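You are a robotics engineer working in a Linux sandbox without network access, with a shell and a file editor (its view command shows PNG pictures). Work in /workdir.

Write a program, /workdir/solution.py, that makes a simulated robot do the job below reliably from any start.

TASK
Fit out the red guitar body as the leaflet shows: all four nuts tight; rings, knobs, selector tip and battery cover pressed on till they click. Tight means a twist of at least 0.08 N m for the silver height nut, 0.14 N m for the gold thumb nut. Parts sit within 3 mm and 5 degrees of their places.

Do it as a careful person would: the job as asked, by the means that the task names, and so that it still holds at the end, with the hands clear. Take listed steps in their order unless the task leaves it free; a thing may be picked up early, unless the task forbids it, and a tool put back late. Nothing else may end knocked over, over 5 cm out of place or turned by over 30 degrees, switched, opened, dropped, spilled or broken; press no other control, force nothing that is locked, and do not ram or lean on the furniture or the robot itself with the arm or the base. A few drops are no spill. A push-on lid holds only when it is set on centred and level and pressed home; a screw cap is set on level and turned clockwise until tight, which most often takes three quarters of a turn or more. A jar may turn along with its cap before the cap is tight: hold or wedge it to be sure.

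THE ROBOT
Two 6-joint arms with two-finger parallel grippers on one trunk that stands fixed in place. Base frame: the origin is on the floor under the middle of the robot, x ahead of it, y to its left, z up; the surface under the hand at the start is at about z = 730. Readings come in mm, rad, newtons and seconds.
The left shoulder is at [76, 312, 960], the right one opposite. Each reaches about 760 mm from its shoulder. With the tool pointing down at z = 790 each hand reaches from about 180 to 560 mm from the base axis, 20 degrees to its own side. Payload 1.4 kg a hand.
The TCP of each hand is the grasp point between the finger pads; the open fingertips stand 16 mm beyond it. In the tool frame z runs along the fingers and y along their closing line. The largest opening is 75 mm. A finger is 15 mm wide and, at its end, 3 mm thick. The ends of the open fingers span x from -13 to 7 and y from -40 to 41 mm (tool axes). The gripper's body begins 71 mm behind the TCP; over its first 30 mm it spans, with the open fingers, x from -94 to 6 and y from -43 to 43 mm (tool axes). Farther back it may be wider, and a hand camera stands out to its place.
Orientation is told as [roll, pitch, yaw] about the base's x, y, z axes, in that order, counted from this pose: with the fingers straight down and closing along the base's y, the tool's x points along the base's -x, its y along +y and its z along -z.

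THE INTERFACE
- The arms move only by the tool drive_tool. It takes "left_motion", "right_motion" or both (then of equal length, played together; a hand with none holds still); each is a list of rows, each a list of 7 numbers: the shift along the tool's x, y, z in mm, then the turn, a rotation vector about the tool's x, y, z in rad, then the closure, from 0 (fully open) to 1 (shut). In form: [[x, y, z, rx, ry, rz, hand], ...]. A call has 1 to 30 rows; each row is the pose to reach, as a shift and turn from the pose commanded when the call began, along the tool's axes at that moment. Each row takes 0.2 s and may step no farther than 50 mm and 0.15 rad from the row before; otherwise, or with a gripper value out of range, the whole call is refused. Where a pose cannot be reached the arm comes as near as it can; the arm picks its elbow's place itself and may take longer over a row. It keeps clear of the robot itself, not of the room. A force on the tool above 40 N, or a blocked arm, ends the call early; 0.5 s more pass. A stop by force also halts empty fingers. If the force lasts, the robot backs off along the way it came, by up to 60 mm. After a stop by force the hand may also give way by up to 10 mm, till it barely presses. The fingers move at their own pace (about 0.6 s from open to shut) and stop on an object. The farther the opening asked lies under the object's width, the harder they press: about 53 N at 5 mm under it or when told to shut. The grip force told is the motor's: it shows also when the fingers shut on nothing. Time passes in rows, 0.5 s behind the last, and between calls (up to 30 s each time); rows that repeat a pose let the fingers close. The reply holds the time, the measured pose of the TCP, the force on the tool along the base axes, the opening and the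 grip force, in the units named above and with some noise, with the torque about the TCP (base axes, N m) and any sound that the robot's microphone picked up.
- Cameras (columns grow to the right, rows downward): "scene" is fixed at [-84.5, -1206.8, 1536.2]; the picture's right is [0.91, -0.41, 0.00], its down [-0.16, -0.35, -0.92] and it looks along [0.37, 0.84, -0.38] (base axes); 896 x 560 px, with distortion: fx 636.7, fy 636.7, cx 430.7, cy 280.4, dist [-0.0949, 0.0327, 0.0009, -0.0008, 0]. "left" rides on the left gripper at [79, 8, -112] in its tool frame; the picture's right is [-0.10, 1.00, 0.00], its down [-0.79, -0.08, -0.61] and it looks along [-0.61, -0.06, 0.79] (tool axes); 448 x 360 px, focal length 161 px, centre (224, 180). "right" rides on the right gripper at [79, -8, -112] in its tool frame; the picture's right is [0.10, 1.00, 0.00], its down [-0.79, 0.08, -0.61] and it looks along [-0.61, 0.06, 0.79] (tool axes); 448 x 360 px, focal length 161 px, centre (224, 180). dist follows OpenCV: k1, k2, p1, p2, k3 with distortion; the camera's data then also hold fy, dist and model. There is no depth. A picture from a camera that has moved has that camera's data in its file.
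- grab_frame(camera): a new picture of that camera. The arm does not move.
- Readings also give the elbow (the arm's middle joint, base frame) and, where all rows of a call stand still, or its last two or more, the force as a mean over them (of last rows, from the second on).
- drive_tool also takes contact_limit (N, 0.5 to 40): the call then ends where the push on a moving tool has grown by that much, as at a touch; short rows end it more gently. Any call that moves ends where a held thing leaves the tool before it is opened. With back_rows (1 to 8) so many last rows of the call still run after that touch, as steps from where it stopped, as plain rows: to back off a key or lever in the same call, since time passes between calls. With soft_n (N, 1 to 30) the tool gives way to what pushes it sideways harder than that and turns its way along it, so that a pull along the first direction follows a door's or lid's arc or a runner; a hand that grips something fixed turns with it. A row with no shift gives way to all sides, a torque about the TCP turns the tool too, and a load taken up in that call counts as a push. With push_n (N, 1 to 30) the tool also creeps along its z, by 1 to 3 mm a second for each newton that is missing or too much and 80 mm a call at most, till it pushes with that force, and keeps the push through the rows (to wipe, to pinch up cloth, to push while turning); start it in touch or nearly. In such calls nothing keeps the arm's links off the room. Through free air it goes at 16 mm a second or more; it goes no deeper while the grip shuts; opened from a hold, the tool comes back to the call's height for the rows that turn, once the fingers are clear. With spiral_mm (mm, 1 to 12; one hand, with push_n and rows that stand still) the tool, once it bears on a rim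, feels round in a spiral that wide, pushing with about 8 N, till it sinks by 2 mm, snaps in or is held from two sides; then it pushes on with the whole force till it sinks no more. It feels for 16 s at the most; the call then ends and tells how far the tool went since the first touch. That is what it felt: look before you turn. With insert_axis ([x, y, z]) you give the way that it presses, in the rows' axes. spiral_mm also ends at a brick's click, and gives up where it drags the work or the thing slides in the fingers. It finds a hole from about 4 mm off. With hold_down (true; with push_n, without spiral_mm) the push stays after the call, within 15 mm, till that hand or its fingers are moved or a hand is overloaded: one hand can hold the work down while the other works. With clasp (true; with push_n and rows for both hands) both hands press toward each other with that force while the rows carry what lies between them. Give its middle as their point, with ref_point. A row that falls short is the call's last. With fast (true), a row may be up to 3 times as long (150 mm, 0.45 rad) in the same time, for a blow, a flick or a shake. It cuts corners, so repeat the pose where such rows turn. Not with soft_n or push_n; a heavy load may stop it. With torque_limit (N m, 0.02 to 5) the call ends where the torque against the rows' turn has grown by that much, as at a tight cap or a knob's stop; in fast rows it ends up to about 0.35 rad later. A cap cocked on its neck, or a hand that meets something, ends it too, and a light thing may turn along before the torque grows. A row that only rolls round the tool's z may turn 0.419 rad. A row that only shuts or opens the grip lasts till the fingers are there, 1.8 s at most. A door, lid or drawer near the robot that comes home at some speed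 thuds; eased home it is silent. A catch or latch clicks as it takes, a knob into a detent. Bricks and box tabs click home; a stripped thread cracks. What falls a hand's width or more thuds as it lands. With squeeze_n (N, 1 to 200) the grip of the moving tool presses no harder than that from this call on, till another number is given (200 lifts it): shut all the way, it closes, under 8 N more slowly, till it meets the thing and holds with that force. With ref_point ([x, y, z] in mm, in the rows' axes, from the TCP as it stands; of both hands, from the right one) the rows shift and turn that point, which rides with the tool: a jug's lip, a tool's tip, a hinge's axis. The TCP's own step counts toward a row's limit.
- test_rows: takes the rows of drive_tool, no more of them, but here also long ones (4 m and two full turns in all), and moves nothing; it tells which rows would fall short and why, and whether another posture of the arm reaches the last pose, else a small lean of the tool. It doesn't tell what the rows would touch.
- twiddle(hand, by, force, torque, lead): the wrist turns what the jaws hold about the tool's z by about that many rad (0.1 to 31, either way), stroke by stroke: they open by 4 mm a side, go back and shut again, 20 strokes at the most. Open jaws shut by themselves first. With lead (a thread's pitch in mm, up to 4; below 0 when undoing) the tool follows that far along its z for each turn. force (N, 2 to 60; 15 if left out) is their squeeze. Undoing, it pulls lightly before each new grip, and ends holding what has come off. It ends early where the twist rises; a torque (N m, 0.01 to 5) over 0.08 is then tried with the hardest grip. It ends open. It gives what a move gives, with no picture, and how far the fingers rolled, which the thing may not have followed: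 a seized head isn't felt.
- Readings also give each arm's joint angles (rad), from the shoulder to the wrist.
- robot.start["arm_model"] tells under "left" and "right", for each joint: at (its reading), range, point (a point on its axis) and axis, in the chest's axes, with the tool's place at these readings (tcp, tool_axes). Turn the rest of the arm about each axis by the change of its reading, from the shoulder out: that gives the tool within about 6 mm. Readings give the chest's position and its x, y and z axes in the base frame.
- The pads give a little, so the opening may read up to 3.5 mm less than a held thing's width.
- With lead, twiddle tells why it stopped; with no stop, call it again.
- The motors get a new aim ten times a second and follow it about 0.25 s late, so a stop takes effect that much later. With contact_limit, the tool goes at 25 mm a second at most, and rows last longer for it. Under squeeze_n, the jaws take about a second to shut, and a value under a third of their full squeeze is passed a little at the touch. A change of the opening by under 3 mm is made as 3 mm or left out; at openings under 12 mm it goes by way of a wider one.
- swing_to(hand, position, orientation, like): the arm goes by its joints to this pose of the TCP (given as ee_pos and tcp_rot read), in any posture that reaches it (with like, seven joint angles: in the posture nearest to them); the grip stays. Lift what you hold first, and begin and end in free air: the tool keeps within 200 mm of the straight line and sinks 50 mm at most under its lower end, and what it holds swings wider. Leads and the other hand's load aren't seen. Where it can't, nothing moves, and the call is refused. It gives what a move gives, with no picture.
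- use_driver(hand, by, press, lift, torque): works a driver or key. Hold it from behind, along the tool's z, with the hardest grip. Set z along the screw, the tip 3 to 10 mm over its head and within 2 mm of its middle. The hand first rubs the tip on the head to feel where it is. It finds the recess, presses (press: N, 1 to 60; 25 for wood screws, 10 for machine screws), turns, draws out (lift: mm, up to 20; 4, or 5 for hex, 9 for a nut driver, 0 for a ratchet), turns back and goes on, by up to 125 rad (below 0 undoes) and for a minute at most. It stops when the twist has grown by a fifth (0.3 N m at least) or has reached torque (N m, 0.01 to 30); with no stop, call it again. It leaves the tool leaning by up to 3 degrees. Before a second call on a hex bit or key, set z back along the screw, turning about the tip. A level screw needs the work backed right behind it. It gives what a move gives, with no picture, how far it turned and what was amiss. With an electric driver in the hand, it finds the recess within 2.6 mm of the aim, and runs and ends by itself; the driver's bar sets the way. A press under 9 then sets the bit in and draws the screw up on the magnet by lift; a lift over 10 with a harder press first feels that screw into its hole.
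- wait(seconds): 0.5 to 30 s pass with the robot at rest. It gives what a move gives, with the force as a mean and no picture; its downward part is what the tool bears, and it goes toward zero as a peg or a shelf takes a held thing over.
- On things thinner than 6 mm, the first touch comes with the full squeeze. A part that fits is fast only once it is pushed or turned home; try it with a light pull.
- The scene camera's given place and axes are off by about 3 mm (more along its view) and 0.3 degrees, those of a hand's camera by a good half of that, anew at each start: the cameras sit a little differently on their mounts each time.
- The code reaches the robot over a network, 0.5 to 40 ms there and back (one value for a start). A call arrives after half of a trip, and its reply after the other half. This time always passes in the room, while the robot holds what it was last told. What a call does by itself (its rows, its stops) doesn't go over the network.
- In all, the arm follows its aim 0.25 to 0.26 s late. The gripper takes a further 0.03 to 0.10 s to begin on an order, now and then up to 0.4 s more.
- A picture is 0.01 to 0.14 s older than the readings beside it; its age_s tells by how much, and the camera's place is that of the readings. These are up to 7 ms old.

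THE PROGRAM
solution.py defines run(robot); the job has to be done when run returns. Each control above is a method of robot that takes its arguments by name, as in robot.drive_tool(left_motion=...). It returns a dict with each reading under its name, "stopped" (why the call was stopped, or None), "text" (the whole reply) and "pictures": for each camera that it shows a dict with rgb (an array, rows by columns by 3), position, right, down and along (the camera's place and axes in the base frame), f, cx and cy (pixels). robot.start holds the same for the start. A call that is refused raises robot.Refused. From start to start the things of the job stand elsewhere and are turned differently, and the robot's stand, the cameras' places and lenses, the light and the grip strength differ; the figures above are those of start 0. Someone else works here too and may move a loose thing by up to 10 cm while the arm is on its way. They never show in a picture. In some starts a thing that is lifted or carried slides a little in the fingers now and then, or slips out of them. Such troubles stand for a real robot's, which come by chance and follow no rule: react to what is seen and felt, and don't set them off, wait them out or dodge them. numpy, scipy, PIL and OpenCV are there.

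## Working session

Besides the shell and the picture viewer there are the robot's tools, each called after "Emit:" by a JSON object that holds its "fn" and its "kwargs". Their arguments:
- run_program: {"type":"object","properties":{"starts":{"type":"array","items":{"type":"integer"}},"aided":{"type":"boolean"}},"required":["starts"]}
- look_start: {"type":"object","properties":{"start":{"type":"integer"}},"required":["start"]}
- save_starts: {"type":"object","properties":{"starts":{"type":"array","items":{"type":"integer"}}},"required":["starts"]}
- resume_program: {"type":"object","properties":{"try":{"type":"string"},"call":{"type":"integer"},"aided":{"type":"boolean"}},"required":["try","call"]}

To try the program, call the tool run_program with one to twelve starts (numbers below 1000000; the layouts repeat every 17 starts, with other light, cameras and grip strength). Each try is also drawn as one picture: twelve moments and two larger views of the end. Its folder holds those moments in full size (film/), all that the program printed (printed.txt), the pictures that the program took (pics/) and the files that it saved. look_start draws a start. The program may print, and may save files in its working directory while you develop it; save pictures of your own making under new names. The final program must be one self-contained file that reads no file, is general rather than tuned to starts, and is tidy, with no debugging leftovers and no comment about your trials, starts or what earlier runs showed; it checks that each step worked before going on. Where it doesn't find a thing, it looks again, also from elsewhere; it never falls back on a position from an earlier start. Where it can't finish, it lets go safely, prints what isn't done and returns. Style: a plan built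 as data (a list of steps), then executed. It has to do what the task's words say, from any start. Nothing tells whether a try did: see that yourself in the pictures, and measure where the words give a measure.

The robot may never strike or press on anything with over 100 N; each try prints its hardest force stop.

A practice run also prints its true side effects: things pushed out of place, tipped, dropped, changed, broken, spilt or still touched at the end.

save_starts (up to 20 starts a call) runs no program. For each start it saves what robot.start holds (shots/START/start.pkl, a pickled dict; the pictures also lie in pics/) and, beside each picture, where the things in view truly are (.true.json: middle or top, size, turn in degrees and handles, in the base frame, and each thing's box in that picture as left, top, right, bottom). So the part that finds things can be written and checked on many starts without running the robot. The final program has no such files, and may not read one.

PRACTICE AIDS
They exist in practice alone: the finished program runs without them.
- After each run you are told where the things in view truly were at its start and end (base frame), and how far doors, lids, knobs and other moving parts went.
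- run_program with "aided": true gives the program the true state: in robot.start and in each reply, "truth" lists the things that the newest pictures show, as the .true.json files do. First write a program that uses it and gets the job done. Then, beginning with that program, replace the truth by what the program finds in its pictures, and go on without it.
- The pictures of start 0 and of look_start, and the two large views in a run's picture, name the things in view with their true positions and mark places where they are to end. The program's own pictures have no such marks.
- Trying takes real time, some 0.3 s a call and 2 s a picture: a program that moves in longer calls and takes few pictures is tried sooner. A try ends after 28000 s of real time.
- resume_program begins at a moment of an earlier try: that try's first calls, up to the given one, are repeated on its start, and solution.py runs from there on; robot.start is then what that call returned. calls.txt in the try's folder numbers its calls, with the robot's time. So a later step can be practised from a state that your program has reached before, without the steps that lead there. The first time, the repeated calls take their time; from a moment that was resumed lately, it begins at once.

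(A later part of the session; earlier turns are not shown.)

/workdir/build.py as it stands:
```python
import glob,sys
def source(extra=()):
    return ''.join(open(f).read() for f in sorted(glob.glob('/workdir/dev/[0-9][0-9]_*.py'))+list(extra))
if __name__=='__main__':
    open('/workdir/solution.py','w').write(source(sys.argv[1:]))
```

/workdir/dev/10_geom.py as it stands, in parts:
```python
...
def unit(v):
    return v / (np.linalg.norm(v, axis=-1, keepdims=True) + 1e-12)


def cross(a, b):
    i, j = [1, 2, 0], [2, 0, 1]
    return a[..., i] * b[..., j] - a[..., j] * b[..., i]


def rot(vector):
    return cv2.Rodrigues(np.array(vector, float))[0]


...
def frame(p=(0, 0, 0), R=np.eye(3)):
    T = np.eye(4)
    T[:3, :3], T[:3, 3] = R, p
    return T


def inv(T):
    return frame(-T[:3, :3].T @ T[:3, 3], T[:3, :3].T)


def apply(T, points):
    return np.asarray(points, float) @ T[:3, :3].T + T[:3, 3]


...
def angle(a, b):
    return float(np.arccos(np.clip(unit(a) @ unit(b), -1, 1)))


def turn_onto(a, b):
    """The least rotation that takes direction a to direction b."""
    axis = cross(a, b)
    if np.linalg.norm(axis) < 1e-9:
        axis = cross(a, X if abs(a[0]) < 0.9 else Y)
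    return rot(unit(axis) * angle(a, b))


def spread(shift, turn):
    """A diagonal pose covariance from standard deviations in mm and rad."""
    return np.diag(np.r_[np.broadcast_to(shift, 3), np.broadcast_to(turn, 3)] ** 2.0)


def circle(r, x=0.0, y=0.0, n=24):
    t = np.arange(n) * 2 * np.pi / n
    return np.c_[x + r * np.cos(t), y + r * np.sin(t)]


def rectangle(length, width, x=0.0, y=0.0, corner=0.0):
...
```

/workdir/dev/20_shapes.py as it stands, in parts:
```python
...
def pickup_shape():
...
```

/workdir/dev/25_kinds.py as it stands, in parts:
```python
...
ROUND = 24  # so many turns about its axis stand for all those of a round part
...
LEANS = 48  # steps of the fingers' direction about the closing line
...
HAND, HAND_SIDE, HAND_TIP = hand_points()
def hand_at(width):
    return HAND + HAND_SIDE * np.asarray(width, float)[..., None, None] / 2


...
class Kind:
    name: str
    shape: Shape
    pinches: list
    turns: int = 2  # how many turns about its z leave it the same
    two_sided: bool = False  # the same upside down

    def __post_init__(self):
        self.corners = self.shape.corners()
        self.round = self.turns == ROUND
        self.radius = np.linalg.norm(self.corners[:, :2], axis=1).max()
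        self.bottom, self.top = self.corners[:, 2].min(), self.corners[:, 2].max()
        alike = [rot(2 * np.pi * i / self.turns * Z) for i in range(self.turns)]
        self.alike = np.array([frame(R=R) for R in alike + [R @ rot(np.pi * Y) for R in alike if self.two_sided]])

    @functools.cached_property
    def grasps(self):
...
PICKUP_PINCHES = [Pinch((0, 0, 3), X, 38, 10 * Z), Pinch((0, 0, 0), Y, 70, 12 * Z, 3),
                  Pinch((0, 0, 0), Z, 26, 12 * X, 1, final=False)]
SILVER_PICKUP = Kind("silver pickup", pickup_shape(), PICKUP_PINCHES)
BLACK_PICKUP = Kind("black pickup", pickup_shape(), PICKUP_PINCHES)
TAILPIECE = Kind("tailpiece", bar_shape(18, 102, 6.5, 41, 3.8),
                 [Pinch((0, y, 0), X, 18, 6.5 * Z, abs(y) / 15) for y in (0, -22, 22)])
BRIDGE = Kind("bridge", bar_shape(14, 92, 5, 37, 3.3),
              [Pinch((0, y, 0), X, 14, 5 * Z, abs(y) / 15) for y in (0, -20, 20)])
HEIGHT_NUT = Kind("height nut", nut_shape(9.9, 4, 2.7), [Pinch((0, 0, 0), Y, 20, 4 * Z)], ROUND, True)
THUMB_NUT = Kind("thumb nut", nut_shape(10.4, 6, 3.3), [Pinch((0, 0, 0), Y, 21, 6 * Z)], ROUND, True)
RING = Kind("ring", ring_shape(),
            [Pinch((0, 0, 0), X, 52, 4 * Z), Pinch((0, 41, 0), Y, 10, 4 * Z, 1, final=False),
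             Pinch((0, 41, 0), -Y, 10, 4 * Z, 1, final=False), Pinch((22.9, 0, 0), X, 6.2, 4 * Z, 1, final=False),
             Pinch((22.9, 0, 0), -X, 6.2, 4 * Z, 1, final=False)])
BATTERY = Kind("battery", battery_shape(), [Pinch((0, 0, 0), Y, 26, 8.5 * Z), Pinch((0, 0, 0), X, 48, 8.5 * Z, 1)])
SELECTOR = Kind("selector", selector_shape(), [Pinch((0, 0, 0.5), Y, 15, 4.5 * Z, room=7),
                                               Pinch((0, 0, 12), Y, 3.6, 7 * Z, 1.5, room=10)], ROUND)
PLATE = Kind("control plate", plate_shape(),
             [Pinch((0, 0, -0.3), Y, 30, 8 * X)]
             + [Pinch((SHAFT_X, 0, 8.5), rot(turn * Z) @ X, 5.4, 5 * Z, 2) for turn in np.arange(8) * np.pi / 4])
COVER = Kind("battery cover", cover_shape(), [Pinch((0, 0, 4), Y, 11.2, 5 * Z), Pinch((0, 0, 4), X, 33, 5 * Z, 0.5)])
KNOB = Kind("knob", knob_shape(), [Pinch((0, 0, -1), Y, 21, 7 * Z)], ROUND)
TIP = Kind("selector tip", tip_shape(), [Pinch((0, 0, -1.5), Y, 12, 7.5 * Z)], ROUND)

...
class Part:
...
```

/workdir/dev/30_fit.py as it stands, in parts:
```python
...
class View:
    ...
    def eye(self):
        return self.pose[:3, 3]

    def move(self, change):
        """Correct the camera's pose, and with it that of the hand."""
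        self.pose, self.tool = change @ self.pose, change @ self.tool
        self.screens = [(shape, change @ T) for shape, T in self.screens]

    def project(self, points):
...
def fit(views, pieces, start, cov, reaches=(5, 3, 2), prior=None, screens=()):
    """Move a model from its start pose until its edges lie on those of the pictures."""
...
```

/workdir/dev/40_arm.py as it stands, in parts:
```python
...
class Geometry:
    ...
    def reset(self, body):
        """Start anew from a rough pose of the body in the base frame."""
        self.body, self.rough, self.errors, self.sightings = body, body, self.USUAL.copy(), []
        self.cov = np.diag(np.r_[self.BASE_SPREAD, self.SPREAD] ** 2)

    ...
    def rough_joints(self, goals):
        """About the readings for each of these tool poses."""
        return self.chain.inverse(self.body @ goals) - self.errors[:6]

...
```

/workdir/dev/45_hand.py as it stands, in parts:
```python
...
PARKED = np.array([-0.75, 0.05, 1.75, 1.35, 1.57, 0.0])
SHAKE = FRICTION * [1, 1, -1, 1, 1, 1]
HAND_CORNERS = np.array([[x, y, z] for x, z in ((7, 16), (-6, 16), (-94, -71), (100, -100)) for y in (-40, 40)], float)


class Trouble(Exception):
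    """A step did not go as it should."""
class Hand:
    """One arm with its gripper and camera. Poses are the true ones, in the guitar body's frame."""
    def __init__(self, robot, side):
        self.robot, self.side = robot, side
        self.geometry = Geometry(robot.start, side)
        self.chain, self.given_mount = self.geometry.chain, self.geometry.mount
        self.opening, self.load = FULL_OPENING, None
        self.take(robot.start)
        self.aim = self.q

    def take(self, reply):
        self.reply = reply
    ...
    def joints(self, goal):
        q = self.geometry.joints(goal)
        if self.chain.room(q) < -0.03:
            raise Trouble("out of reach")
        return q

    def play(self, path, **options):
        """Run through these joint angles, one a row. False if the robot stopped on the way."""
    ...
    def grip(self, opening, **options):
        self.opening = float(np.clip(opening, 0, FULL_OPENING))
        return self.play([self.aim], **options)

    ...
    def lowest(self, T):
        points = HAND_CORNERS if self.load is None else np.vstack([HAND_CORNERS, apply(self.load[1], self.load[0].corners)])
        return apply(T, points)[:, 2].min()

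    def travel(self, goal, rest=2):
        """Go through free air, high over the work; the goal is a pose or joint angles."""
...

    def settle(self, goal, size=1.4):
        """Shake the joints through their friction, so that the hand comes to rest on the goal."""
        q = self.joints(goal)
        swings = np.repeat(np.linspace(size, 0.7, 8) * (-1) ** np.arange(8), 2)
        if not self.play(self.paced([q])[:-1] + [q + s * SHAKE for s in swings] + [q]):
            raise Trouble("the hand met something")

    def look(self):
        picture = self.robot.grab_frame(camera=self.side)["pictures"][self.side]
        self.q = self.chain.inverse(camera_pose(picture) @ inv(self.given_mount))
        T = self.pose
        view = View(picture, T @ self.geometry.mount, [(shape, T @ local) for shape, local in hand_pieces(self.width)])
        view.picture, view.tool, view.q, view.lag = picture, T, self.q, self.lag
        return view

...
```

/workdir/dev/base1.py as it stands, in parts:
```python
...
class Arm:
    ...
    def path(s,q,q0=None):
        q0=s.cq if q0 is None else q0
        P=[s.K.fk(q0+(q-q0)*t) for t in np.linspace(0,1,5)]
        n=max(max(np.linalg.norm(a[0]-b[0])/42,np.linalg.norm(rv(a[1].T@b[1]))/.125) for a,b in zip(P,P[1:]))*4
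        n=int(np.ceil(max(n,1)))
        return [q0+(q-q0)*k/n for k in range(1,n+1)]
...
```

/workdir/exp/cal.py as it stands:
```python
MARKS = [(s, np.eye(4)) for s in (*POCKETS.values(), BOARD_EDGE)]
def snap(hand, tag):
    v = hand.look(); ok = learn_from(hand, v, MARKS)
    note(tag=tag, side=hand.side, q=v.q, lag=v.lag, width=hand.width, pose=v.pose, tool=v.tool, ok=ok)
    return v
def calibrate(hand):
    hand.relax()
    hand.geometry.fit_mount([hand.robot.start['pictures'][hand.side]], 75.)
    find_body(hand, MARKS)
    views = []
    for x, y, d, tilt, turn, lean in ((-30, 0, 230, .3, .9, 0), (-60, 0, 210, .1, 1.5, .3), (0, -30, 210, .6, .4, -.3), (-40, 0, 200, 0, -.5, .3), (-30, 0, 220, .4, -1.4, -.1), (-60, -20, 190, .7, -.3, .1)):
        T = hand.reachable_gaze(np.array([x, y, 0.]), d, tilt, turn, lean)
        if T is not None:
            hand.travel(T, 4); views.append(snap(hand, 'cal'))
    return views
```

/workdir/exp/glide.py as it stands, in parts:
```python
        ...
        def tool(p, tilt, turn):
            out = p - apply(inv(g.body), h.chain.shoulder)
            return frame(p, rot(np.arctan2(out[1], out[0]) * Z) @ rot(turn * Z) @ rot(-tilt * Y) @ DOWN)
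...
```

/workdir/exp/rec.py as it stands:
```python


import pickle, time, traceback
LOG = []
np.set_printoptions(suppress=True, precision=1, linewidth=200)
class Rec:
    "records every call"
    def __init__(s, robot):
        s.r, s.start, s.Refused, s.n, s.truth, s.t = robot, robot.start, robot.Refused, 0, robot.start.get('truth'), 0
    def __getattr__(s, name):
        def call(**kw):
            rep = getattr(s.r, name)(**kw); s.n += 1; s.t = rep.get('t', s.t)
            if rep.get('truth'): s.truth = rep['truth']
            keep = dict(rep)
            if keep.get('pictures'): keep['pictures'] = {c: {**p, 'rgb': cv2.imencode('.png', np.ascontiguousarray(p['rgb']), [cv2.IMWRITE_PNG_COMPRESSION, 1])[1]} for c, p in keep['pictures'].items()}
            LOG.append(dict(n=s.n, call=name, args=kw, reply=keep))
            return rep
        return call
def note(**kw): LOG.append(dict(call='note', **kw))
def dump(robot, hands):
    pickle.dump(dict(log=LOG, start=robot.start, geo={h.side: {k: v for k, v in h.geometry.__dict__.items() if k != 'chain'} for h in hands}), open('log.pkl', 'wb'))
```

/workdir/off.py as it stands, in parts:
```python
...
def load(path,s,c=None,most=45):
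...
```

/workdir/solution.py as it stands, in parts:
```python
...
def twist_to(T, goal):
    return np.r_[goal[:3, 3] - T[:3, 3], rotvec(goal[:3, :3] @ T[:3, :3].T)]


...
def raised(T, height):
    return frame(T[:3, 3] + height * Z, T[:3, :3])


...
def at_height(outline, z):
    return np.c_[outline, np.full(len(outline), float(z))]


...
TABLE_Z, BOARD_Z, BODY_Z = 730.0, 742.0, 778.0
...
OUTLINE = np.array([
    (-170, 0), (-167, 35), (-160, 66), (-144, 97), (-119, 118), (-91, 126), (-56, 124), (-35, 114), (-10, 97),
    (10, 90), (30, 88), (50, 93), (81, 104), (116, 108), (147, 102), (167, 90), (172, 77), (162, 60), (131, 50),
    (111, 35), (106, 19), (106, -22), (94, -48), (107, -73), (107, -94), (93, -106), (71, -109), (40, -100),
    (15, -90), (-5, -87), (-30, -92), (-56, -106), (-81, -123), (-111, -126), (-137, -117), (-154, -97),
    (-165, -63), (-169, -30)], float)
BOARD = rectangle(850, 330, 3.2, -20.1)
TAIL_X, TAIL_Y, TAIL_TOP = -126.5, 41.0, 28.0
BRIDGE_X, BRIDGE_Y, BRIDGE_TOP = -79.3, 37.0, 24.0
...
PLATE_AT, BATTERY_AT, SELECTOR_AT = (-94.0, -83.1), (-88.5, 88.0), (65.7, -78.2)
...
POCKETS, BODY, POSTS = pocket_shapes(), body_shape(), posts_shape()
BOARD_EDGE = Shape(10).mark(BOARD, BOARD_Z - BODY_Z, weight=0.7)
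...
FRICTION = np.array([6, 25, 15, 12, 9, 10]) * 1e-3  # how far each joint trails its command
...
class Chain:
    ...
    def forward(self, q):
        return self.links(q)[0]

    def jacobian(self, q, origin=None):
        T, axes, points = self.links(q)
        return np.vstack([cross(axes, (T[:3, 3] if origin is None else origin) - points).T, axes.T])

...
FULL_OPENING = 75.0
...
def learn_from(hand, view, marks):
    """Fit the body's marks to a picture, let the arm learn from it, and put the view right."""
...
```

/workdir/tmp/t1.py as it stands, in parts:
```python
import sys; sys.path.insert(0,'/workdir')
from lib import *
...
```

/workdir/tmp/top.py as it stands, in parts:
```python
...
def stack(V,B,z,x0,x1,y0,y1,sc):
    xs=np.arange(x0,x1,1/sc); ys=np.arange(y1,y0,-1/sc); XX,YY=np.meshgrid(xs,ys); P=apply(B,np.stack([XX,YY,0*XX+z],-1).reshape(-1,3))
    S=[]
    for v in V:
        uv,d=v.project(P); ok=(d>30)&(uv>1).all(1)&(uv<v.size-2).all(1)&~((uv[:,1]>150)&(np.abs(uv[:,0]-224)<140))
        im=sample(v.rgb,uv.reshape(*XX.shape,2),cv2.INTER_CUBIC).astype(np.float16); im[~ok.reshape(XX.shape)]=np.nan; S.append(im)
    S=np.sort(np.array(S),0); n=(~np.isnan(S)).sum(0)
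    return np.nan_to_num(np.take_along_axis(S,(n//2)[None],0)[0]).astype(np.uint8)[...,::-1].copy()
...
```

```bash
cd /workdir && cat > dev/55_plan.py <<'E'


# ---------------------------------------------------------------- planning grasps

PEGS = [(-180, 10), (-145, -120), (2, -97), (88, -114)]
STANDS = [(247, -45, 16, 0), (322, -50, 8, 0)]  # x, y, radius, top
MOVE_COST = 5.0


class Ground:
    """The height of whatever the hand must keep off, as a map."""

    CELL, CORNER, SIZE = 1.5, np.array([-690.0, -480.0]), (920, 560)

    def __init__(self, parts):
        self.map = np.full(self.SIZE[::-1], TABLE_Z - BODY_Z, np.float32)
        self.add(BOARD, BOARD_Z - BODY_Z)
        self.add(OUTLINE, 0)
        for x, y, r, top in [(x, y, 8, -12) for x, y in PEGS] + STANDS:
            self.add(circle(r, x, y), top)
        for y in range(185, 300, 10):
            self.add(rectangle(640, 200, 20, y + 100), (y - 195) * 3.0)
        for shape, T in [(POSTS, np.eye(4))] + [(part.kind.shape, part.pose) for part in parts]:
            for body in shape.solids:
                points = apply(T, body.corners)
                self.add(cv2.convexHull(points[:, :2].astype(np.float32))[:, 0], points[:, 2].max())
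        self.maps = np.array([cv2.dilate(self.map, cv2.getStructuringElement(cv2.MORPH_ELLIPSE, (n, n))) + margin
                              for n, margin in ((13, 3.0), (3, 0.8))])

    def cells(self, xy):
        return np.clip(((xy - self.CORNER) / self.CELL).round(), 0, np.subtract(self.SIZE, 1)).astype(np.int32)

    def add(self, outline, top):
        cells = self.cells(outline)
        (i, j), (k, m) = cells.min(0), cells.max(0) + 1
        window = self.map[j:m, i:k]
        inside = cv2.fillPoly(np.zeros(window.shape, np.uint8), [cells - [i, j]], 1) > 0
        window[inside] = np.maximum(window[inside], top)

    def height(self, xy):
        cells = self.cells(xy)
        return self.map[cells[..., 1], cells[..., 0]]

    def clearance(self, poses, width):
        """How far each pose of a hand that is open so wide stays above everything."""
        points = hand_at(width) @ poses[:, :3, :3].transpose(0, 2, 1) + poses[:, None, :3, 3]
        cells = self.cells(points[..., :2])
        return (points[..., 2] - self.maps[HAND_TIP.astype(int), cells[..., 1], cells[..., 0]]).min(1)

    def free_spots(self, radius, anchors):
        """Near each anchor, a flat place of the board or the table with room for a part of this radius."""
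        kernel = np.ones((3, 3), np.uint8)
        flat = (cv2.dilate(self.map, kernel) == cv2.erode(self.map, kernel)) & (self.map <= BOARD_Z - BODY_Z)
        room = cv2.distanceTransform(flat.astype(np.uint8), cv2.DIST_L2, 3)[::4, ::4] * self.CELL
        xy = np.stack(np.meshgrid(*[np.arange(0, n, 4) for n in self.SIZE]), -1) * self.CELL + self.CORNER
        worth = np.where(room > radius + 6, 3 * np.minimum(room, radius + 35), -np.inf)
        spots = [xy.reshape(-1, 2)[(worth - np.linalg.norm(xy - anchor, axis=2)).argmax()] for anchor in anchors]
        return [np.r_[spot, self.height(spot)] for spot in np.unique(spots, axis=0)]


def pose_costs(hand, ground, poses, width, opening, drop=0.0):
    """What speaks against each tool pose (inf if it can't be taken), and how much higher it has to stay."""
    shape, T = poses.shape[:-2], poses.reshape(-1, 4, 4)
    width, opening = (np.broadcast_to(w, shape).ravel() for w in (width, opening))
    cost, lift = np.full(len(T), np.inf), np.zeros(len(T))
    cant, tilt = np.abs(T[:, 2, 1]), np.arccos(np.clip(-T[:, 2, 2], -1, 1))
    i = np.flatnonzero((cant < 0.6) & (tilt < 1.25))
    room = np.min([hand.chain.room(hand.geometry.rough_joints(frame(z * Z) @ T[i])) for z in (0, 45)], 0)
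    i, room = i[room > 0.04], room[room > 0.04]
    clear = np.minimum(ground.clearance(T[i], width[i]), ground.clearance(T[i], opening[i]))
    lift[i] = np.maximum(-clear, 0)
    total = 0.06 / np.minimum(room, 0.3) + 1.5 * tilt[i] ** 2 + 6 * cant[i] ** 2 + 0.3 * lift[i]
    cost[i] = np.where(lift[i] <= drop, total + 0.3 / (1 + np.abs(clear)), np.inf)
    return cost.reshape(shape), lift.reshape(shape)


def squared(kind, pose):
    """The same pose, but a round part is spun so that its y lies level."""
    if not kind.round or abs(pose[2, 2]) > 0.9999:
        return pose
    y = unit(cross(Z, pose[:3, 2]))
    return frame(pose[:3, 3], np.c_[cross(y, pose[:3, 2]), y, pose[:3, 2]])


def grasp_costs(hands, ground, kind, pose, drop=0.0):
    """The cost of each hand's each grasp of a part at this pose, and the tool's pose for it."""
    g = kind.grasps
    T = (squared(kind, pose) @ kind.alike)[:, None] @ g.poses
    cost = np.array([pose_costs(hand, ground, T, g.width, g.opening, drop)[0] for hand in hands])
    return cost.min(1), T[cost.argmin(1), np.arange(len(g.cost))]


def resting(kind, R, spot):
    """The pose in which a part that is turned so stands on a spot."""
    return frame(spot - (kind.corners @ R.T)[:, 2].min() * Z, R)


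def with_toppling(kind, cost):
    """The costs of setting a part down, where it may be let go aslant and fall upright."""
    g = kind.grasps
    table = np.full((len(cost), len(kind.pinches), g.level.max() + 1, LEANS), np.inf)
    table[:, g.pinch, g.level, g.lean] = cost
    steps = round(kind.topple * LEANS / (2 * np.pi))
    return np.min([table[:, g.pinch, g.level, (g.lean + s) % LEANS] + 0.4 * abs(s) for s in range(-steps, steps + 1)], 0)


@dataclass
class Move:
    """One pick and place: the hand, the tool's pose at the part, the pinch, and where the part goes."""
    hand: "Hand"
    tool: np.ndarray
    pinch: Pinch
    target: np.ndarray
    final: bool
    cost: float


def plan_move(hands, ground, part, goal, drop, taker=None, stage=False):
    """The first move of the cheapest way to bring a part to its goal, with stops on the bench if need be."""
    kind, g = part.kind, part.kind.grasps
    take, tools = grasp_costs(hands, ground, kind, part.pose)
    take = take + g.cost + [[0 if taker in (None, hand) else np.inf] for hand in hands]
    onward = np.where(g.final, 1.5 * grasp_costs(hands, ground, kind, goal, drop)[0], np.inf)
    ways = [(take + onward + (np.inf if stage else 0), None)]
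    stops = []
    if ways[0][0].min() > MOVE_COST + 3:
        back = inv(hands[0].geometry.body)
        anchors = [apply(back, [x, y, 0])[:2] for x, y in ((330, 0), (370, 200), (370, -200), (430, 330), (430, -330))]
        for spot, up in itertools.product(ground.free_spots(kind.radius, anchors), kind.rests):
            for yaw in np.arange(1 if kind.round and up[2] else 8) * np.pi / (8 if up[2] else 4):
                pose = resting(kind, rot(yaw * Z) @ turn_onto(up, Z), spot)
                cost = grasp_costs(hands, ground, kind, pose)[0]
                stops.append((pose, cost + g.cost, with_toppling(kind, cost) if up[2] > 0 else cost + 3))
        for _ in range(3):
            totals = np.array([put + (again + onward).min() + MOVE_COST for _, again, put in stops])
            ways.append((take + totals.min(0), totals.argmin(0)))
            onward = np.minimum(onward, totals.min(0))
    cost, which = min(ways, key=lambda way: way[0].min())
    if not np.isfinite(cost.min()):
        return None
    h, j = np.unravel_index(cost.argmin(), cost.shape)
    target = goal if which is None else stops[which[h, j]][0]
    return Move(hands[h], tools[h, j], kind.pinches[g.pinch[j]], target, which is None, cost.min())
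E
python3 - <<'E'
p='/workdir/dev/25_kinds.py'; s=open(p).read()
s=s.replace('''    two_sided: bool = False  # the same upside down
''','''    two_sided: bool = False  # the same upside down
    topple: float = 0.0  # the slant (rad) from which it is sure to fall upright
    rests: tuple = (Z,)  # which of its axes may point up when it is set down
''')
s=s.replace('Kind("silver pickup", pickup_shape(), PICKUP_PINCHES)','Kind("silver pickup", pickup_shape(), PICKUP_PINCHES, topple=0.4)')
s=s.replace('Kind("black pickup", pickup_shape(), PICKUP_PINCHES)','Kind("black pickup", pickup_shape(), PICKUP_PINCHES, topple=0.4)')
s=s.replace('4 * Z)], ROUND, True)','4 * Z)], ROUND, True, 0.55)').replace('6 * Z)], ROUND, True)','6 * Z)], ROUND, True, 0.55)')
s=s.replace('7 * Z)], ROUND)','7 * Z)], ROUND, topple=0.4)').replace('7.5 * Z)], ROUND)','7.5 * Z)], ROUND, topple=0.13)')
open(p,'w').write(s)
E
cat > tmp/t2.py <<'E'
import sys; sys.path.insert(0,'/workdir')
from lib import *
import json
exec(open('/workdir/exp/truth.py').read())
CEN={0:(530,-12),1:(555,-58),2:(579,50),3:(517,-5),4:(564,-56),5:(519,-11),6:(513,-50),7:(559,-4),8:(565,34),9:(467,42),10:(562,-106),16:(464,-106)}
GO={TAILPIECE:(TAIL_X,0,8.5,6),HEIGHT_NUT:(BRIDGE_X,37,5.5,2),BRIDGE:(BRIDGE_X,0,14.5,6),THUMB_NUT:(TAIL_X,41,21,2),SILVER_PICKUP:(-28.5,0,-2,8),BLACK_PICKUP:(47.6,0,-2,8),RING:(47.6,0,4,2),BATTERY:(*BATTERY_AT,-9,12),SELECTOR:(*SELECTOR_AT,6,5),PLATE:(*PLATE_AT,2,5),COVER:(*BATTERY_AT,4,2),KNOB:(PLATE_AT[0]-27.6,PLATE_AT[1],14.5,1),TIP:(*SELECTOR_AT,24,1)}
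for L in map(int,sys.argv[1:]):
    st=pickle.load(open(f'shots/{L}/start.pkl','rb')); rb=SimpleNamespace(start=st); hands=[Hand(rb,s) for s in ('left','right')]
    body=frame([*CEN[L],778],rot(-np.pi/2*Z))
    for h in hands: h.geometry.reset(body)
    seen={}
    for c in ['scene','left','right']:
        for t in json.load(open(f'shots/{L}/pics/000_{c}.true.json'))['things']: seen[(t['name'],tuple(t.get('centre',t.get('top'))))]=t
    parts=[p for p in (truth_part(t,body) for t in seen.values()) if p]
    for p in parts:
        t=time.time(); gr=Ground([q for q in parts if q is not p]); G=GO[p.kind]
        m=plan_move(hands,gr,p,frame(G[:3]),G[3])
        print(L,p.kind.name,apply(body,p.place).round(),'T%d'%np.degrees(angle(p.pose[:3,2],Z)),'NONE' if m is None else '%s cost %.1f tilt %d pinch %d %s'%(m.hand.side,m.cost,np.degrees(angle(m.tool[:3,2],-Z)),p.kind.pinches.index(m.pinch),'final' if m.final else apply(body,m.target[:3,3]).round()),'%.1fs'%(time.time()-t))
E
cat > exp/truth.py <<'E'
NAMES = {'black guitar pickup': BLACK_PICKUP, 'silver guitar pickup': SILVER_PICKUP, 'silver guitar bridge': BRIDGE, 'gold tailpiece': TAILPIECE, 'silver control plate': PLATE, 'pickup selector': SELECTOR, 'blue preamp battery': BATTERY, 'cream pickup ring': RING, 'silver height nut': HEIGHT_NUT, 'gold thumb nut': THUMB_NUT, 'black control knob': KNOB, 'orange selector tip': TIP, 'black battery cover': COVER}
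def truth_part(t, body):
    "a rough Part from a truth entry; the tilt's direction is a guess"
    if t['name'] not in NAMES or 'centre' not in t: return None
    body = frame([*body[:2, 3], 778], rot(np.arctan2(body[1, 0], body[0, 0]) * Z))
    tilt = np.radians(t.get('tilt') or 0)
    R = rot(np.radians(t['yaw']) * Z) @ rot((tilt if tilt > .9 else 0) * X)
    return Part(NAMES[t['name']], inv(body) @ frame(t['centre'], R), spread([3, 3, 1], [.02, .02, .05]) if tilt < .03 else spread(3, .2))
E
python3 tmp/t2.py 16 0 2
```

```text
16 black pickup [414. 262. 755.] T0 left cost 5.5 tilt 45 pinch 0 final 0.3s
16 silver pickup [436. 195. 755.] T0 left cost 3.4 tilt 22 pinch 0 final 0.3s
16 bridge [549. 120. 747.] T0 left cost 2.4 tilt 15 pinch 0 final 0.3s
16 tailpiece [436. 122. 748.] T0 left cost 1.8 tilt 7 pinch 0 final 0.3s
16 control plate [ 506. -478.  758.] T0 right cost 2.6 tilt 0 pinch 0 final 1.2s
16 selector [ 411. -570.  746.] T64 right cost 3.1 tilt 41 pinch 0 final 0.3s
16 battery [ 525. -355.  750.] T0 right cost 9.2 tilt 30 pinch 1 final 0.6s
16 ring [605. 330. 742.] T0 left cost 10.2 tilt 0 pinch 2 [188.   2. 734.] 1.4s
16 ring [598. 200. 746.] T0 left cost 10.5 tilt 7 pinch 4 [188.   2. 734.] 0.7s
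16 height nut [280. 334. 734.] T0 left cost 3.7 tilt 22 pinch 0 final 0.3s
16 thumb nut [346. 218. 748.] T0 left cost 2.0 tilt 15 pinch 0 final 0.3s
16 height nut [286. 115. 746.] T0 right cost 2.3 tilt 7 pinch 0 final 0.2s
16 thumb nut [284. -79. 748.] T0 left cost 2.0 tilt 15 pinch 0 final 0.2s
16 knob [ 425. -315.  750.] T0 right cost 1.4 tilt 0 pinch 0 final 0.2s
16 knob [ 269. -418.  738.] T0 right cost 2.0 tilt 7 pinch 0 final 0.1s
16 selector tip [ 469. -547.  736.] T90 NONE 0.5s
0 black pickup [332. 353. 755.] T0 left cost 4.5 tilt 37 pinch 0 final 0.0s
0 silver pickup [409. 438. 743.] T0 left cost 2.8 tilt 22 pinch 0 final 0.0s
0 bridge [599. 220. 747.] T0 left cost 3.0 tilt 22 pinch 0 final 0.0s
0 tailpiece [346. -18. 748.] T0 left cost 2.0 tilt 15 pinch 0 final 0.0s
0 control plate [ 375. -382.  758.] T0 right cost 3.9 tilt 15 pinch 6 final 0.0s
0 selector [ 353. -203.  763.] T0 right cost 1.6 tilt 0 pinch 0 final 0.1s
0 battery [ 486. -418.  750.] T0 right cost 16.5 tilt 0 pinch 0 [272.  -0. 739.] 0.4s
0 ring [628. 413. 746.] T0 left cost 13.2 tilt 22 pinch 2 [248.  18. 734.] 0.8s
0 ring [658. 287. 747.] T0 NONE 0.7s
0 height nut [518. 433. 734.] T0 left cost 3.8 tilt 22 pinch 0 final 0.1s
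0 thumb nut [522. 346. 748.] T0 left cost 2.1 tilt 15 pinch 0 final 0.1s
0 height nut [387. 263. 746.] T0 left cost 3.8 tilt 22 pinch 0 final 0.1s
0 thumb nut [351. 221. 748.] T0 left cost 2.1 tilt 15 pinch 0 final 0.2s
0 knob [ 541. -206.  750.] T0 right cost 2.4 tilt 22 pinch 0 final 0.1s
0 knob [ 637. -293.  750.] T0 right cost 2.7 tilt 30 pinch 0 final 0.1s
0 selector tip [ 439. -293.  748.] T89 NONE 0.3s
2 black pickup [544. 452. 755.] T0 left cost 4.5 tilt 37 pinch 0 final 0.0s
2 silver pickup [455. 427. 755.] T0 left cost 3.3 tilt 22 pinch 0 final 0.0s
2 bridge [677. 251. 747.] T0 NONE 0.5s
2 tailpiece [536. 272. 748.] T0 left cost 2.4 tilt 22 pinch 0 final 0.0s
2 control plate [ 713. -279.  755.] T0 right cost 6.2 tilt 45 pinch 7 final 0.0s
2 selector [ 516. -334.  763.] T0 right cost 1.9 tilt 7 pinch 0 final 0.1s
2 battery [ 371. -173.  746.] T0 left cost 10.9 tilt 37 pinch 1 final 0.4s
2 ring [644. 447. 746.] T0 NONE 0.8s
2 ring [604. 339. 746.] T0 NONE 0.8s
2 height nut [359. 433. 734.] T179 left cost 5.4 tilt 37 pinch 0 final 0.1s
2 thumb nut [368. 176. 740.] T90 left cost 3.9 tilt 52 pinch 0 final 0.1s
2 height nut [453. 307. 746.] T0 left cost 5.9 tilt 37 pinch 0 final 0.1s
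2 thumb nut [366. 339. 740.] T90 left cost 4.0 tilt 45 pinch 0 final 0.1s
2 knob [402. 113. 750.] T0 left cost 1.4 tilt 0 pinch 0 final 0.1s
2 knob [ 547. -238.  750.] T0 right cost 7.7 tilt 0 pinch 0 [327.   2. 739.] 0.4s
2 selector tip [ 430. -206.  748.] T89 right cost 5.0 tilt 21 pinch 0 final 0.1s
```

```bash
cd /workdir && python3 - <<'E'
p='/workdir/dev/55_plan.py'; s=open(p).read()
a=s.index('    def free_spots'); b=s.index('def pose_costs')
s=s[:a]+'''    def rests(self, kind, body):
        """Poses in which a part could be set down on the bench, clear of other things and near the robot."""
        kernel = np.ones((3, 3), np.uint8)
        flat = (cv2.dilate(self.map, kernel) == cv2.erode(self.map, kernel)) & (self.map <= BOARD_Z - BODY_Z)
        room = cv2.distanceTransform(flat.astype(np.uint8), cv2.DIST_L2, 3) * self.CELL
        xy = np.stack(np.meshgrid(*[np.arange(0, n, 4) for n in self.SIZE]), -1).reshape(-1, 2) * self.CELL + self.CORNER
        ahead = apply(body, at_height(xy, 0))[:, :2]
        worth = np.where(ahead[:, 0] > NEAREST, 4 * np.minimum(room[::4, ::4].ravel(), kind.radius + 30), -np.inf)
        for i in {(worth - np.linalg.norm(ahead - anchor, axis=1)).argmax() for anchor in STOPS}:
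            for up in kind.rests:
                for yaw in np.arange(1 if kind.round and up[2] else 8) * np.pi / (8 if up[2] else 4):
                    pose = resting(kind, rot(yaw * Z) @ turn_onto(up, Z), np.r_[xy[i], self.height(xy[i])])
                    cells = self.cells(apply(pose, kind.shape.edges[:, :3])[:, :2])
                    if room[cells[:, 1], cells[:, 0]].min() > 5:
                        yield pose


'''+s[b:]
a=s.index('        back = inv(hands[0].geometry.body)'); b=s.index('        for _ in range(3):')
s=s[:a]+'''        for pose in ground.rests(kind, hands[0].geometry.body):
            cost = grasp_costs(hands, ground, kind, pose)[0]
            stops.append((pose, cost + g.cost, with_toppling(kind, cost) if pose[2, 2] > 0.9 else cost + 3))
'''+s[b:].replace('        for _ in range(3):','        for _ in range(3 if stops else 0):')
s=s.replace("MOVE_COST = 5.0\n","""STOPS = [(330, 0), (350, 120), (350, -120), (400, 230), (400, -230), (430, 340), (430, -340)]  # in the base frame
NEAREST = 295.0  # nothing is set down nearer to the robot than this
MOVE_COST = 5.0
""")
open(p,'w').write(s)

p='/workdir/dev/45_hand.py'; s=open(p).read()
a=s.index('    def settle('); b=s.index('    def look(')
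s=s[:a]+'''    def glide(self, goal, force=None, shake=1.0, step=5.0):
        """Go straight to a pose, leading each joint by its friction, and shake the joints to rest on it."""
        start = self.pose
        way = twist_to(start, goal)
        n = int(np.ceil(max(np.linalg.norm(way[:3]) / step, np.linalg.norm(way[3:]) / 0.06)))
        line = np.array([self.q, *self.line(start, goal, n)])
        path = list(line[1:] + FRICTION * np.clip(np.diff(line, axis=0) * n / 0.002, -1, 1))
        if shake:
            path += [line[-1] + shake * s * SHAKE for s in np.repeat([1.1, -1.0, 0.9, -0.8], 2)] + [line[-1]]
        lead = self.trim + (0 if force is None else self.strain(force))
        if not self.play(self.in_rows([q + lead for q in path + path[-1:] * (0 if shake else 2)])):
            raise Trouble("the hand met something")
        return twist_to(goal, self.pose)

    def settle(self, goal, within=0.8, step=10.0):
        """Come to rest on a pose in free air, learning what the joints fall short by."""
        for i in range(4):
            miss = self.glide(goal, shake=1.3 if i else 1.1, step=step)
            self.trim = np.clip(self.trim + 0.6 * (self.joints(goal) - self.q), -0.5 * FRICTION, 0.5 * FRICTION)
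            if np.linalg.norm(miss[:3] * [1, 1, 0.5]) < within:
                break

    def strain(self, force, point=np.zeros(3)):
        """How far each joint's command has to lead so that a point of the tool pushes with this force."""
        origin = apply(self.chain.forward(self.q), point)
        return self.chain.jacobian(self.q, origin)[:3].T @ (self.geometry.body[:3, :3] @ force) / STIFFNESS

    def in_rows(self, path):
        """The path, with steps that are too long for a row cut up."""
        rows, last = [], self.aim
        for q in path:
            move = twist_to(self.chain.forward(last), self.chain.forward(q))
            n = int(max(np.linalg.norm(move[:3]) / 42, np.linalg.norm(move[3:]) / 0.13)) + 1
            rows += list(np.linspace(last, q, n + 1)[1:])
            last = q
        return rows

'''+s[b:]
s=s.replace("        self.aim = self.q\n\n    def take","        self.aim, self.trim = self.q, USUAL_TRIM\n\n    def take")
s=s.replace("SHAKE = FRICTION * [1, 1, -1, 1, 1, 1]\n","""SHAKE = FRICTION * [1, 1, -1, 1, 1, 1]
USUAL_TRIM = np.array([0, -3, -3, 0, 0, 0]) * 1e-3
STIFFNESS = np.array([80, 80, 80, 10, 10, 10]) * 1e3  # N mm per rad
""")
s=s.replace("np.vstack([HAND_CORNERS, apply(self.load[1], self.load[0].corners)])","np.vstack([HAND_CORNERS, apply(self.hold, self.load.kind.corners)])")
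s=s.replace("self.opening, self.load = FULL_OPENING, None","self.opening, self.load, self.hold = FULL_OPENING, None, None")
open(p,'w').write(s)
E
cat > dev/70_act.py <<'E'


# ---------------------------------------------------------------- handling the parts


def in_axes(R, cov):
    """A pose covariance that is given in a frame's own axes, in the world's."""
    M = np.kron(np.eye(2), R)
    return M @ cov @ M.T


def fused(cov, information):
    return np.linalg.inv(np.linalg.inv(cov) + information)


class Bench:
    """The two hands, what is known of the parts, and the skills to handle them."""

    def __init__(self, robot):
        self.robot = robot
        self.hands = [Hand(robot, side) for side in ("left", "right")]
        self.parts, self.pockets, self.busy = [], dict(POCKETS), None

    def ground(self, *without):
        return Ground([part for part in self.parts if part not in without])

    def use(self, hand):
        """Get the other hand out of the way."""
        if self.busy not in (None, hand):
            self.busy.travel(PARKED, 0)
        self.busy = hand

    def marks(self):
        return [(shape, np.eye(4)) for shape in (*self.pockets.values(), BOARD_EDGE, POSTS)]

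    def look(self, hand):
        view = hand.look()
        own = len(view.screens)
        view.screens += [(part.kind.shape, view.tool @ hand.hold if part is hand.load else part.pose)
                         for part in self.parts if part.fitted or part is hand.load]
        tool = view.tool
        view.anchored = learn_from(hand, view, self.marks())
        view.screens = view.screens[:own]
        return view

    def screens(self, part):
        near = [(p.kind.shape, p.pose) for p in self.parts if p is not part and np.linalg.norm(p.place - part.place) < 110]
        return near + [(BODY, np.eye(4))]

    def refit(self, hand, view, part, reaches=(6, 4, 3, 2)):
        """Bring what is known of a part's pose up to date with a picture; gives the fit's score."""
        doubt = hand.geometry.doubt(view.q, view.lag, part.place)
        result = fit([view], part.kind.shape, part.pose, part.cov + doubt, reaches, screens=self.screens(part))
        if result.score > 0.3:
            part.pose, part.cov = result.pose, fused(part.cov + doubt, result.information) + doubt
        return result.score

    def refit_load(self, hand, view):
        part = hand.load
        start = view.tool @ hand.hold
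        cov = in_axes(view.tool[:3, :3], spread([1.2, 0.4, 1.2], [0.015, 0.05, 0.015]))
        result = fit([view], part.kind.shape, start, cov, (5, 3, 2))
        note(tag='load', twist=twist_to(hand.hold, inv(view.tool) @ result.pose), score=result.score, pose=result.pose, view=view.pose, kind=part.kind.name)
        if result.score > 0.3:
            hand.hold = inv(view.tool) @ result.pose
        part.pose = view.tool @ hand.hold
        return result.score

    def pick(self, part, goal, drop):
        """Take a part up on its way to the goal; gives the planned move."""
        ground, hover, taker = self.ground(part), None, None
        for _ in range(4):
            move = plan_move(self.hands, ground, part, goal, drop, taker)
            if move is None:
                raise Trouble(f"no way was found to take the {part.kind.name}")
            hand = taker = move.hand
            above = raised(move.tool, 40)
            if hover is not None and np.linalg.norm(twist_to(hover, above) * [1, 1, 1, 50, 50, 50]) < 15:
                break
            self.use(hand)
            hover, hand.opening = above, move.pinch.opening
            hand.travel(hover, 3)
            score = self.refit(hand, self.look(hand), part)
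            say(f"  hover score {score:.2f}")
        hand.settle(raised(move.tool, 20), 1.2)
        miss = hand.glide(move.tool)
        hand.grip(0, squeeze_n=200)
        hold = inv(hand.pose) @ part.pose
        say(f"  {hand.side} cost {move.cost:.1f} tilt {angle(move.tool[:3, 2], -Z):.2f} final {move.final} miss {miss[:3]} width {hand.width} of {move.pinch.width}")
        planned = inv(move.tool) @ part.pose
        planned[:3, 3] += (hold - planned)[:3, 3] * [1, 0, 1]
        hand.load, hand.hold = part, planned
        hand.glide(raised(hand.pose, 30), shake=0, step=10)
        self.refit_load(hand, self.look(hand))
        return move

    def tool_for(self, hand, goal, drop, opening, topple=0.0):
        """The best tool pose at which the load is at the goal, and how far above it has to be let go."""
        kind, hold = hand.load.kind, hand.hold
        tools = goal @ kind.alike @ inv(hold)
        cost, lift = pose_costs(hand, self.ground(hand.load), tools, hand.width, opening, drop)
        if not np.isfinite(cost.min()):
            raise Trouble(f"the {kind.name} can't be brought to its place in this hold")
        return tools[cost.argmin()], lift[cost.argmin()]

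    def let_go(self, hand, opening):
        part = hand.load
        hand.grip(opening)
        part.pose, hand.load = hand.pose @ hand.hold, None
        hand.glide(raised(hand.pose, 35), shake=0, step=10)

    def insert(self, hand, goal, entry, drop, opening):
        part = hand.load
        tool, lift = self.tool_for(hand, goal, drop + 2, opening)
        goal = tool @ hand.hold
        hand.travel(raised(tool, entry + 20), 3)
        for height in (entry + 8, entry + 3):
            view = self.look(hand)
            self.refit_load(hand, view)
            tool = hand.pose @ inv(view.tool) @ goal @ inv(hand.hold)
            hand.settle(raised(tool, height))
        for z in (entry - 5, lift - 1):
            miss = hand.glide(raised(tool, z))
            say(f"  insert to {z:.1f}: miss {miss[:3]} {np.degrees(miss[3:])} F {hand.reply[hand.side + '_ft_force']} {hand.reply.get('sound')}")
        return tool
E
python3 - <<'E'
p='/workdir/dev/30_fit.py'; s=open(p).read()
s=s.replace('''        self.screens = [(shape, change @ T) for shape, T in self.screens]
''','''        self.screens = [(shape, change @ T) for shape, T in self.screens]
''')
open(p,'w').write(s)
E
cat > exp/dev.py <<'E'
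def say(text): print(text); note(tag='say', text=text)
def true_parts(bench, robot):
    body = bench.hands[0].geometry.body; seen = {}
    for e in LOG:
        for t in (e.get('reply') or {}).get('truth') or []:
            if 'centre' in t: seen[(t['name'], tuple(np.round(np.array(t['centre']) / 8)))] = t
    return [p for p in (truth_part(t, body) for t in seen.values()) if p]
def true_near(hand, part):
    "truth of the nearest thing of that kind, in the guitar frame"
    ps = [(p, t) for p, t in ((truth_part(t, hand.geometry.body), t) for t in hand.robot.truth) if p and p.kind is part.kind]
    if not ps: return None
    p, t = min(ps, key=lambda a: np.linalg.norm(a[0].place - part.place))
    return '%s yaw %s tilt %s' % (t['centre'], t['yaw'], t.get('tilt'))
def start_up(robot, sides=('left', 'right')):
    bench = Bench(robot)
    for hand in sorted(bench.hands, key=lambda h: h.q[0]): hand.travel(PARKED, 0)
    bench.hands = [h for h in bench.hands if h.side in sides]
    for hand in bench.hands:
        bench.use(hand); calibrate(hand)
    bench.parts = true_parts(bench, robot)
    return bench
def nearest(bench, kind): return min([p for p in bench.parts if p.kind is kind and not p.fitted], key=lambda p: np.linalg.norm(p.place) + 300 * (abs(p.pose[2, 2]) < .9))
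def reading(hand):
    r = hand.reply; s = hand.side
    return 'z %.1f F %s T %s w %.1f ff %.1f' % (hand.pose[2, 3], r[s + '_ft_force'], r[s + '_wrist_torque'], hand.width, r[s + '_finger_force'])
E
cat > exp/m1.py <<'E'
def run(robot):
    robot = Rec(robot); bench = None
    try:
        bench = start_up(robot, ('left',)); h = bench.hands[0]
        for kind, at, entry, drop in ((TAILPIECE, (TAIL_X, 0, 8.5), 26, 6), (HEIGHT_NUT, (BRIDGE_X, -BRIDGE_Y, 5.5), 22.5, 2), (THUMB_NUT, (TAIL_X, -TAIL_Y, 21), 13, 2)):
            part = nearest(bench, kind); say(kind.name); goal = frame(at)
            move = bench.pick(part, goal, drop)
            tool = bench.insert(h, goal, entry, drop, move.pinch.opening)
            h.look(); say(true_near(h, part)); say(h.reply['text'][-300:])
            bench.let_go(h, move.pinch.opening); part.fitted = True
            h.look(); say(true_near(h, part))
    except Exception:
        traceback.print_exc()
    dump(robot, bench.hands)
E
cat > b.sh <<'E'
#!/bin/bash
cd /workdir && python3 build.py exp/rec.py exp/cal.py exp/truth.py exp/dev.py exp/$1.py && python3 -c "exec(open('solution.py').read())"
E
chmod +x b.sh; ./b.sh m1; python3 tmp/t2.py 16 | grep -E "ring|tip"
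```

```text
16 ring [605. 330. 742.] T0 left cost 11.3 tilt 0 pinch 2 [338. 152. 746.] 1.1s
16 ring [598. 200. 746.] T0 left cost 11.6 tilt 0 pinch 4 [338. 152. 746.] 0.6s
16 selector tip [ 469. -547.  736.] T90 NONE 0.6s
```

```bash
cd /workdir && ls dev exp && tail -20 solution.py
```

```text
dev:
10_geom.py
20_shapes.py
25_kinds.py
30_fit.py
40_arm.py
45_hand.py
50_body.py
55_plan.py
70_act.py
base0.py
base1.py
kin0.py

exp:
cal.py
dev.py
glide.py
m1.py
rec.py
survey.py
truth.py
    bench.parts = true_parts(bench, robot)
    return bench
def nearest(bench, kind): return min([p for p in bench.parts if p.kind is kind and not p.fitted], key=lambda p: np.linalg.norm(p.place) + 300 * (abs(p.pose[2, 2]) < .9))
def reading(hand):
    r = hand.reply; s = hand.side
    return 'z %.1f F %s T %s w %.1f ff %.1f' % (hand.pose[2, 3], r[s + '_ft_force'], r[s + '_wrist_torque'], hand.width, r[s + '_finger_force'])
def run(robot):
    robot = Rec(robot); bench = None
    try:
        bench = start_up(robot, ('left',)); h = bench.hands[0]
        for kind, at, entry, drop in ((TAILPIECE, (TAIL_X, 0, 8.5), 26, 6), (HEIGHT_NUT, (BRIDGE_X, -BRIDGE_Y, 5.5), 22.5, 2), (THUMB_NUT, (TAIL_X, -TAIL_Y, 21), 13, 2)):
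            part = nearest(bench, kind); say(kind.name); goal = frame(at)
            move = bench.pick(part, goal, drop)
            tool = bench.insert(h, goal, entry, drop, move.pinch.opening)
            h.look(); say(true_near(h, part)); say(h.reply['text'][-300:])
            bench.let_go(h, move.pinch.opening); part.fitted = True
            h.look(); say(true_near(h, part))
    except Exception:
        traceback.print_exc()
    dump(robot, bench.hands)
```

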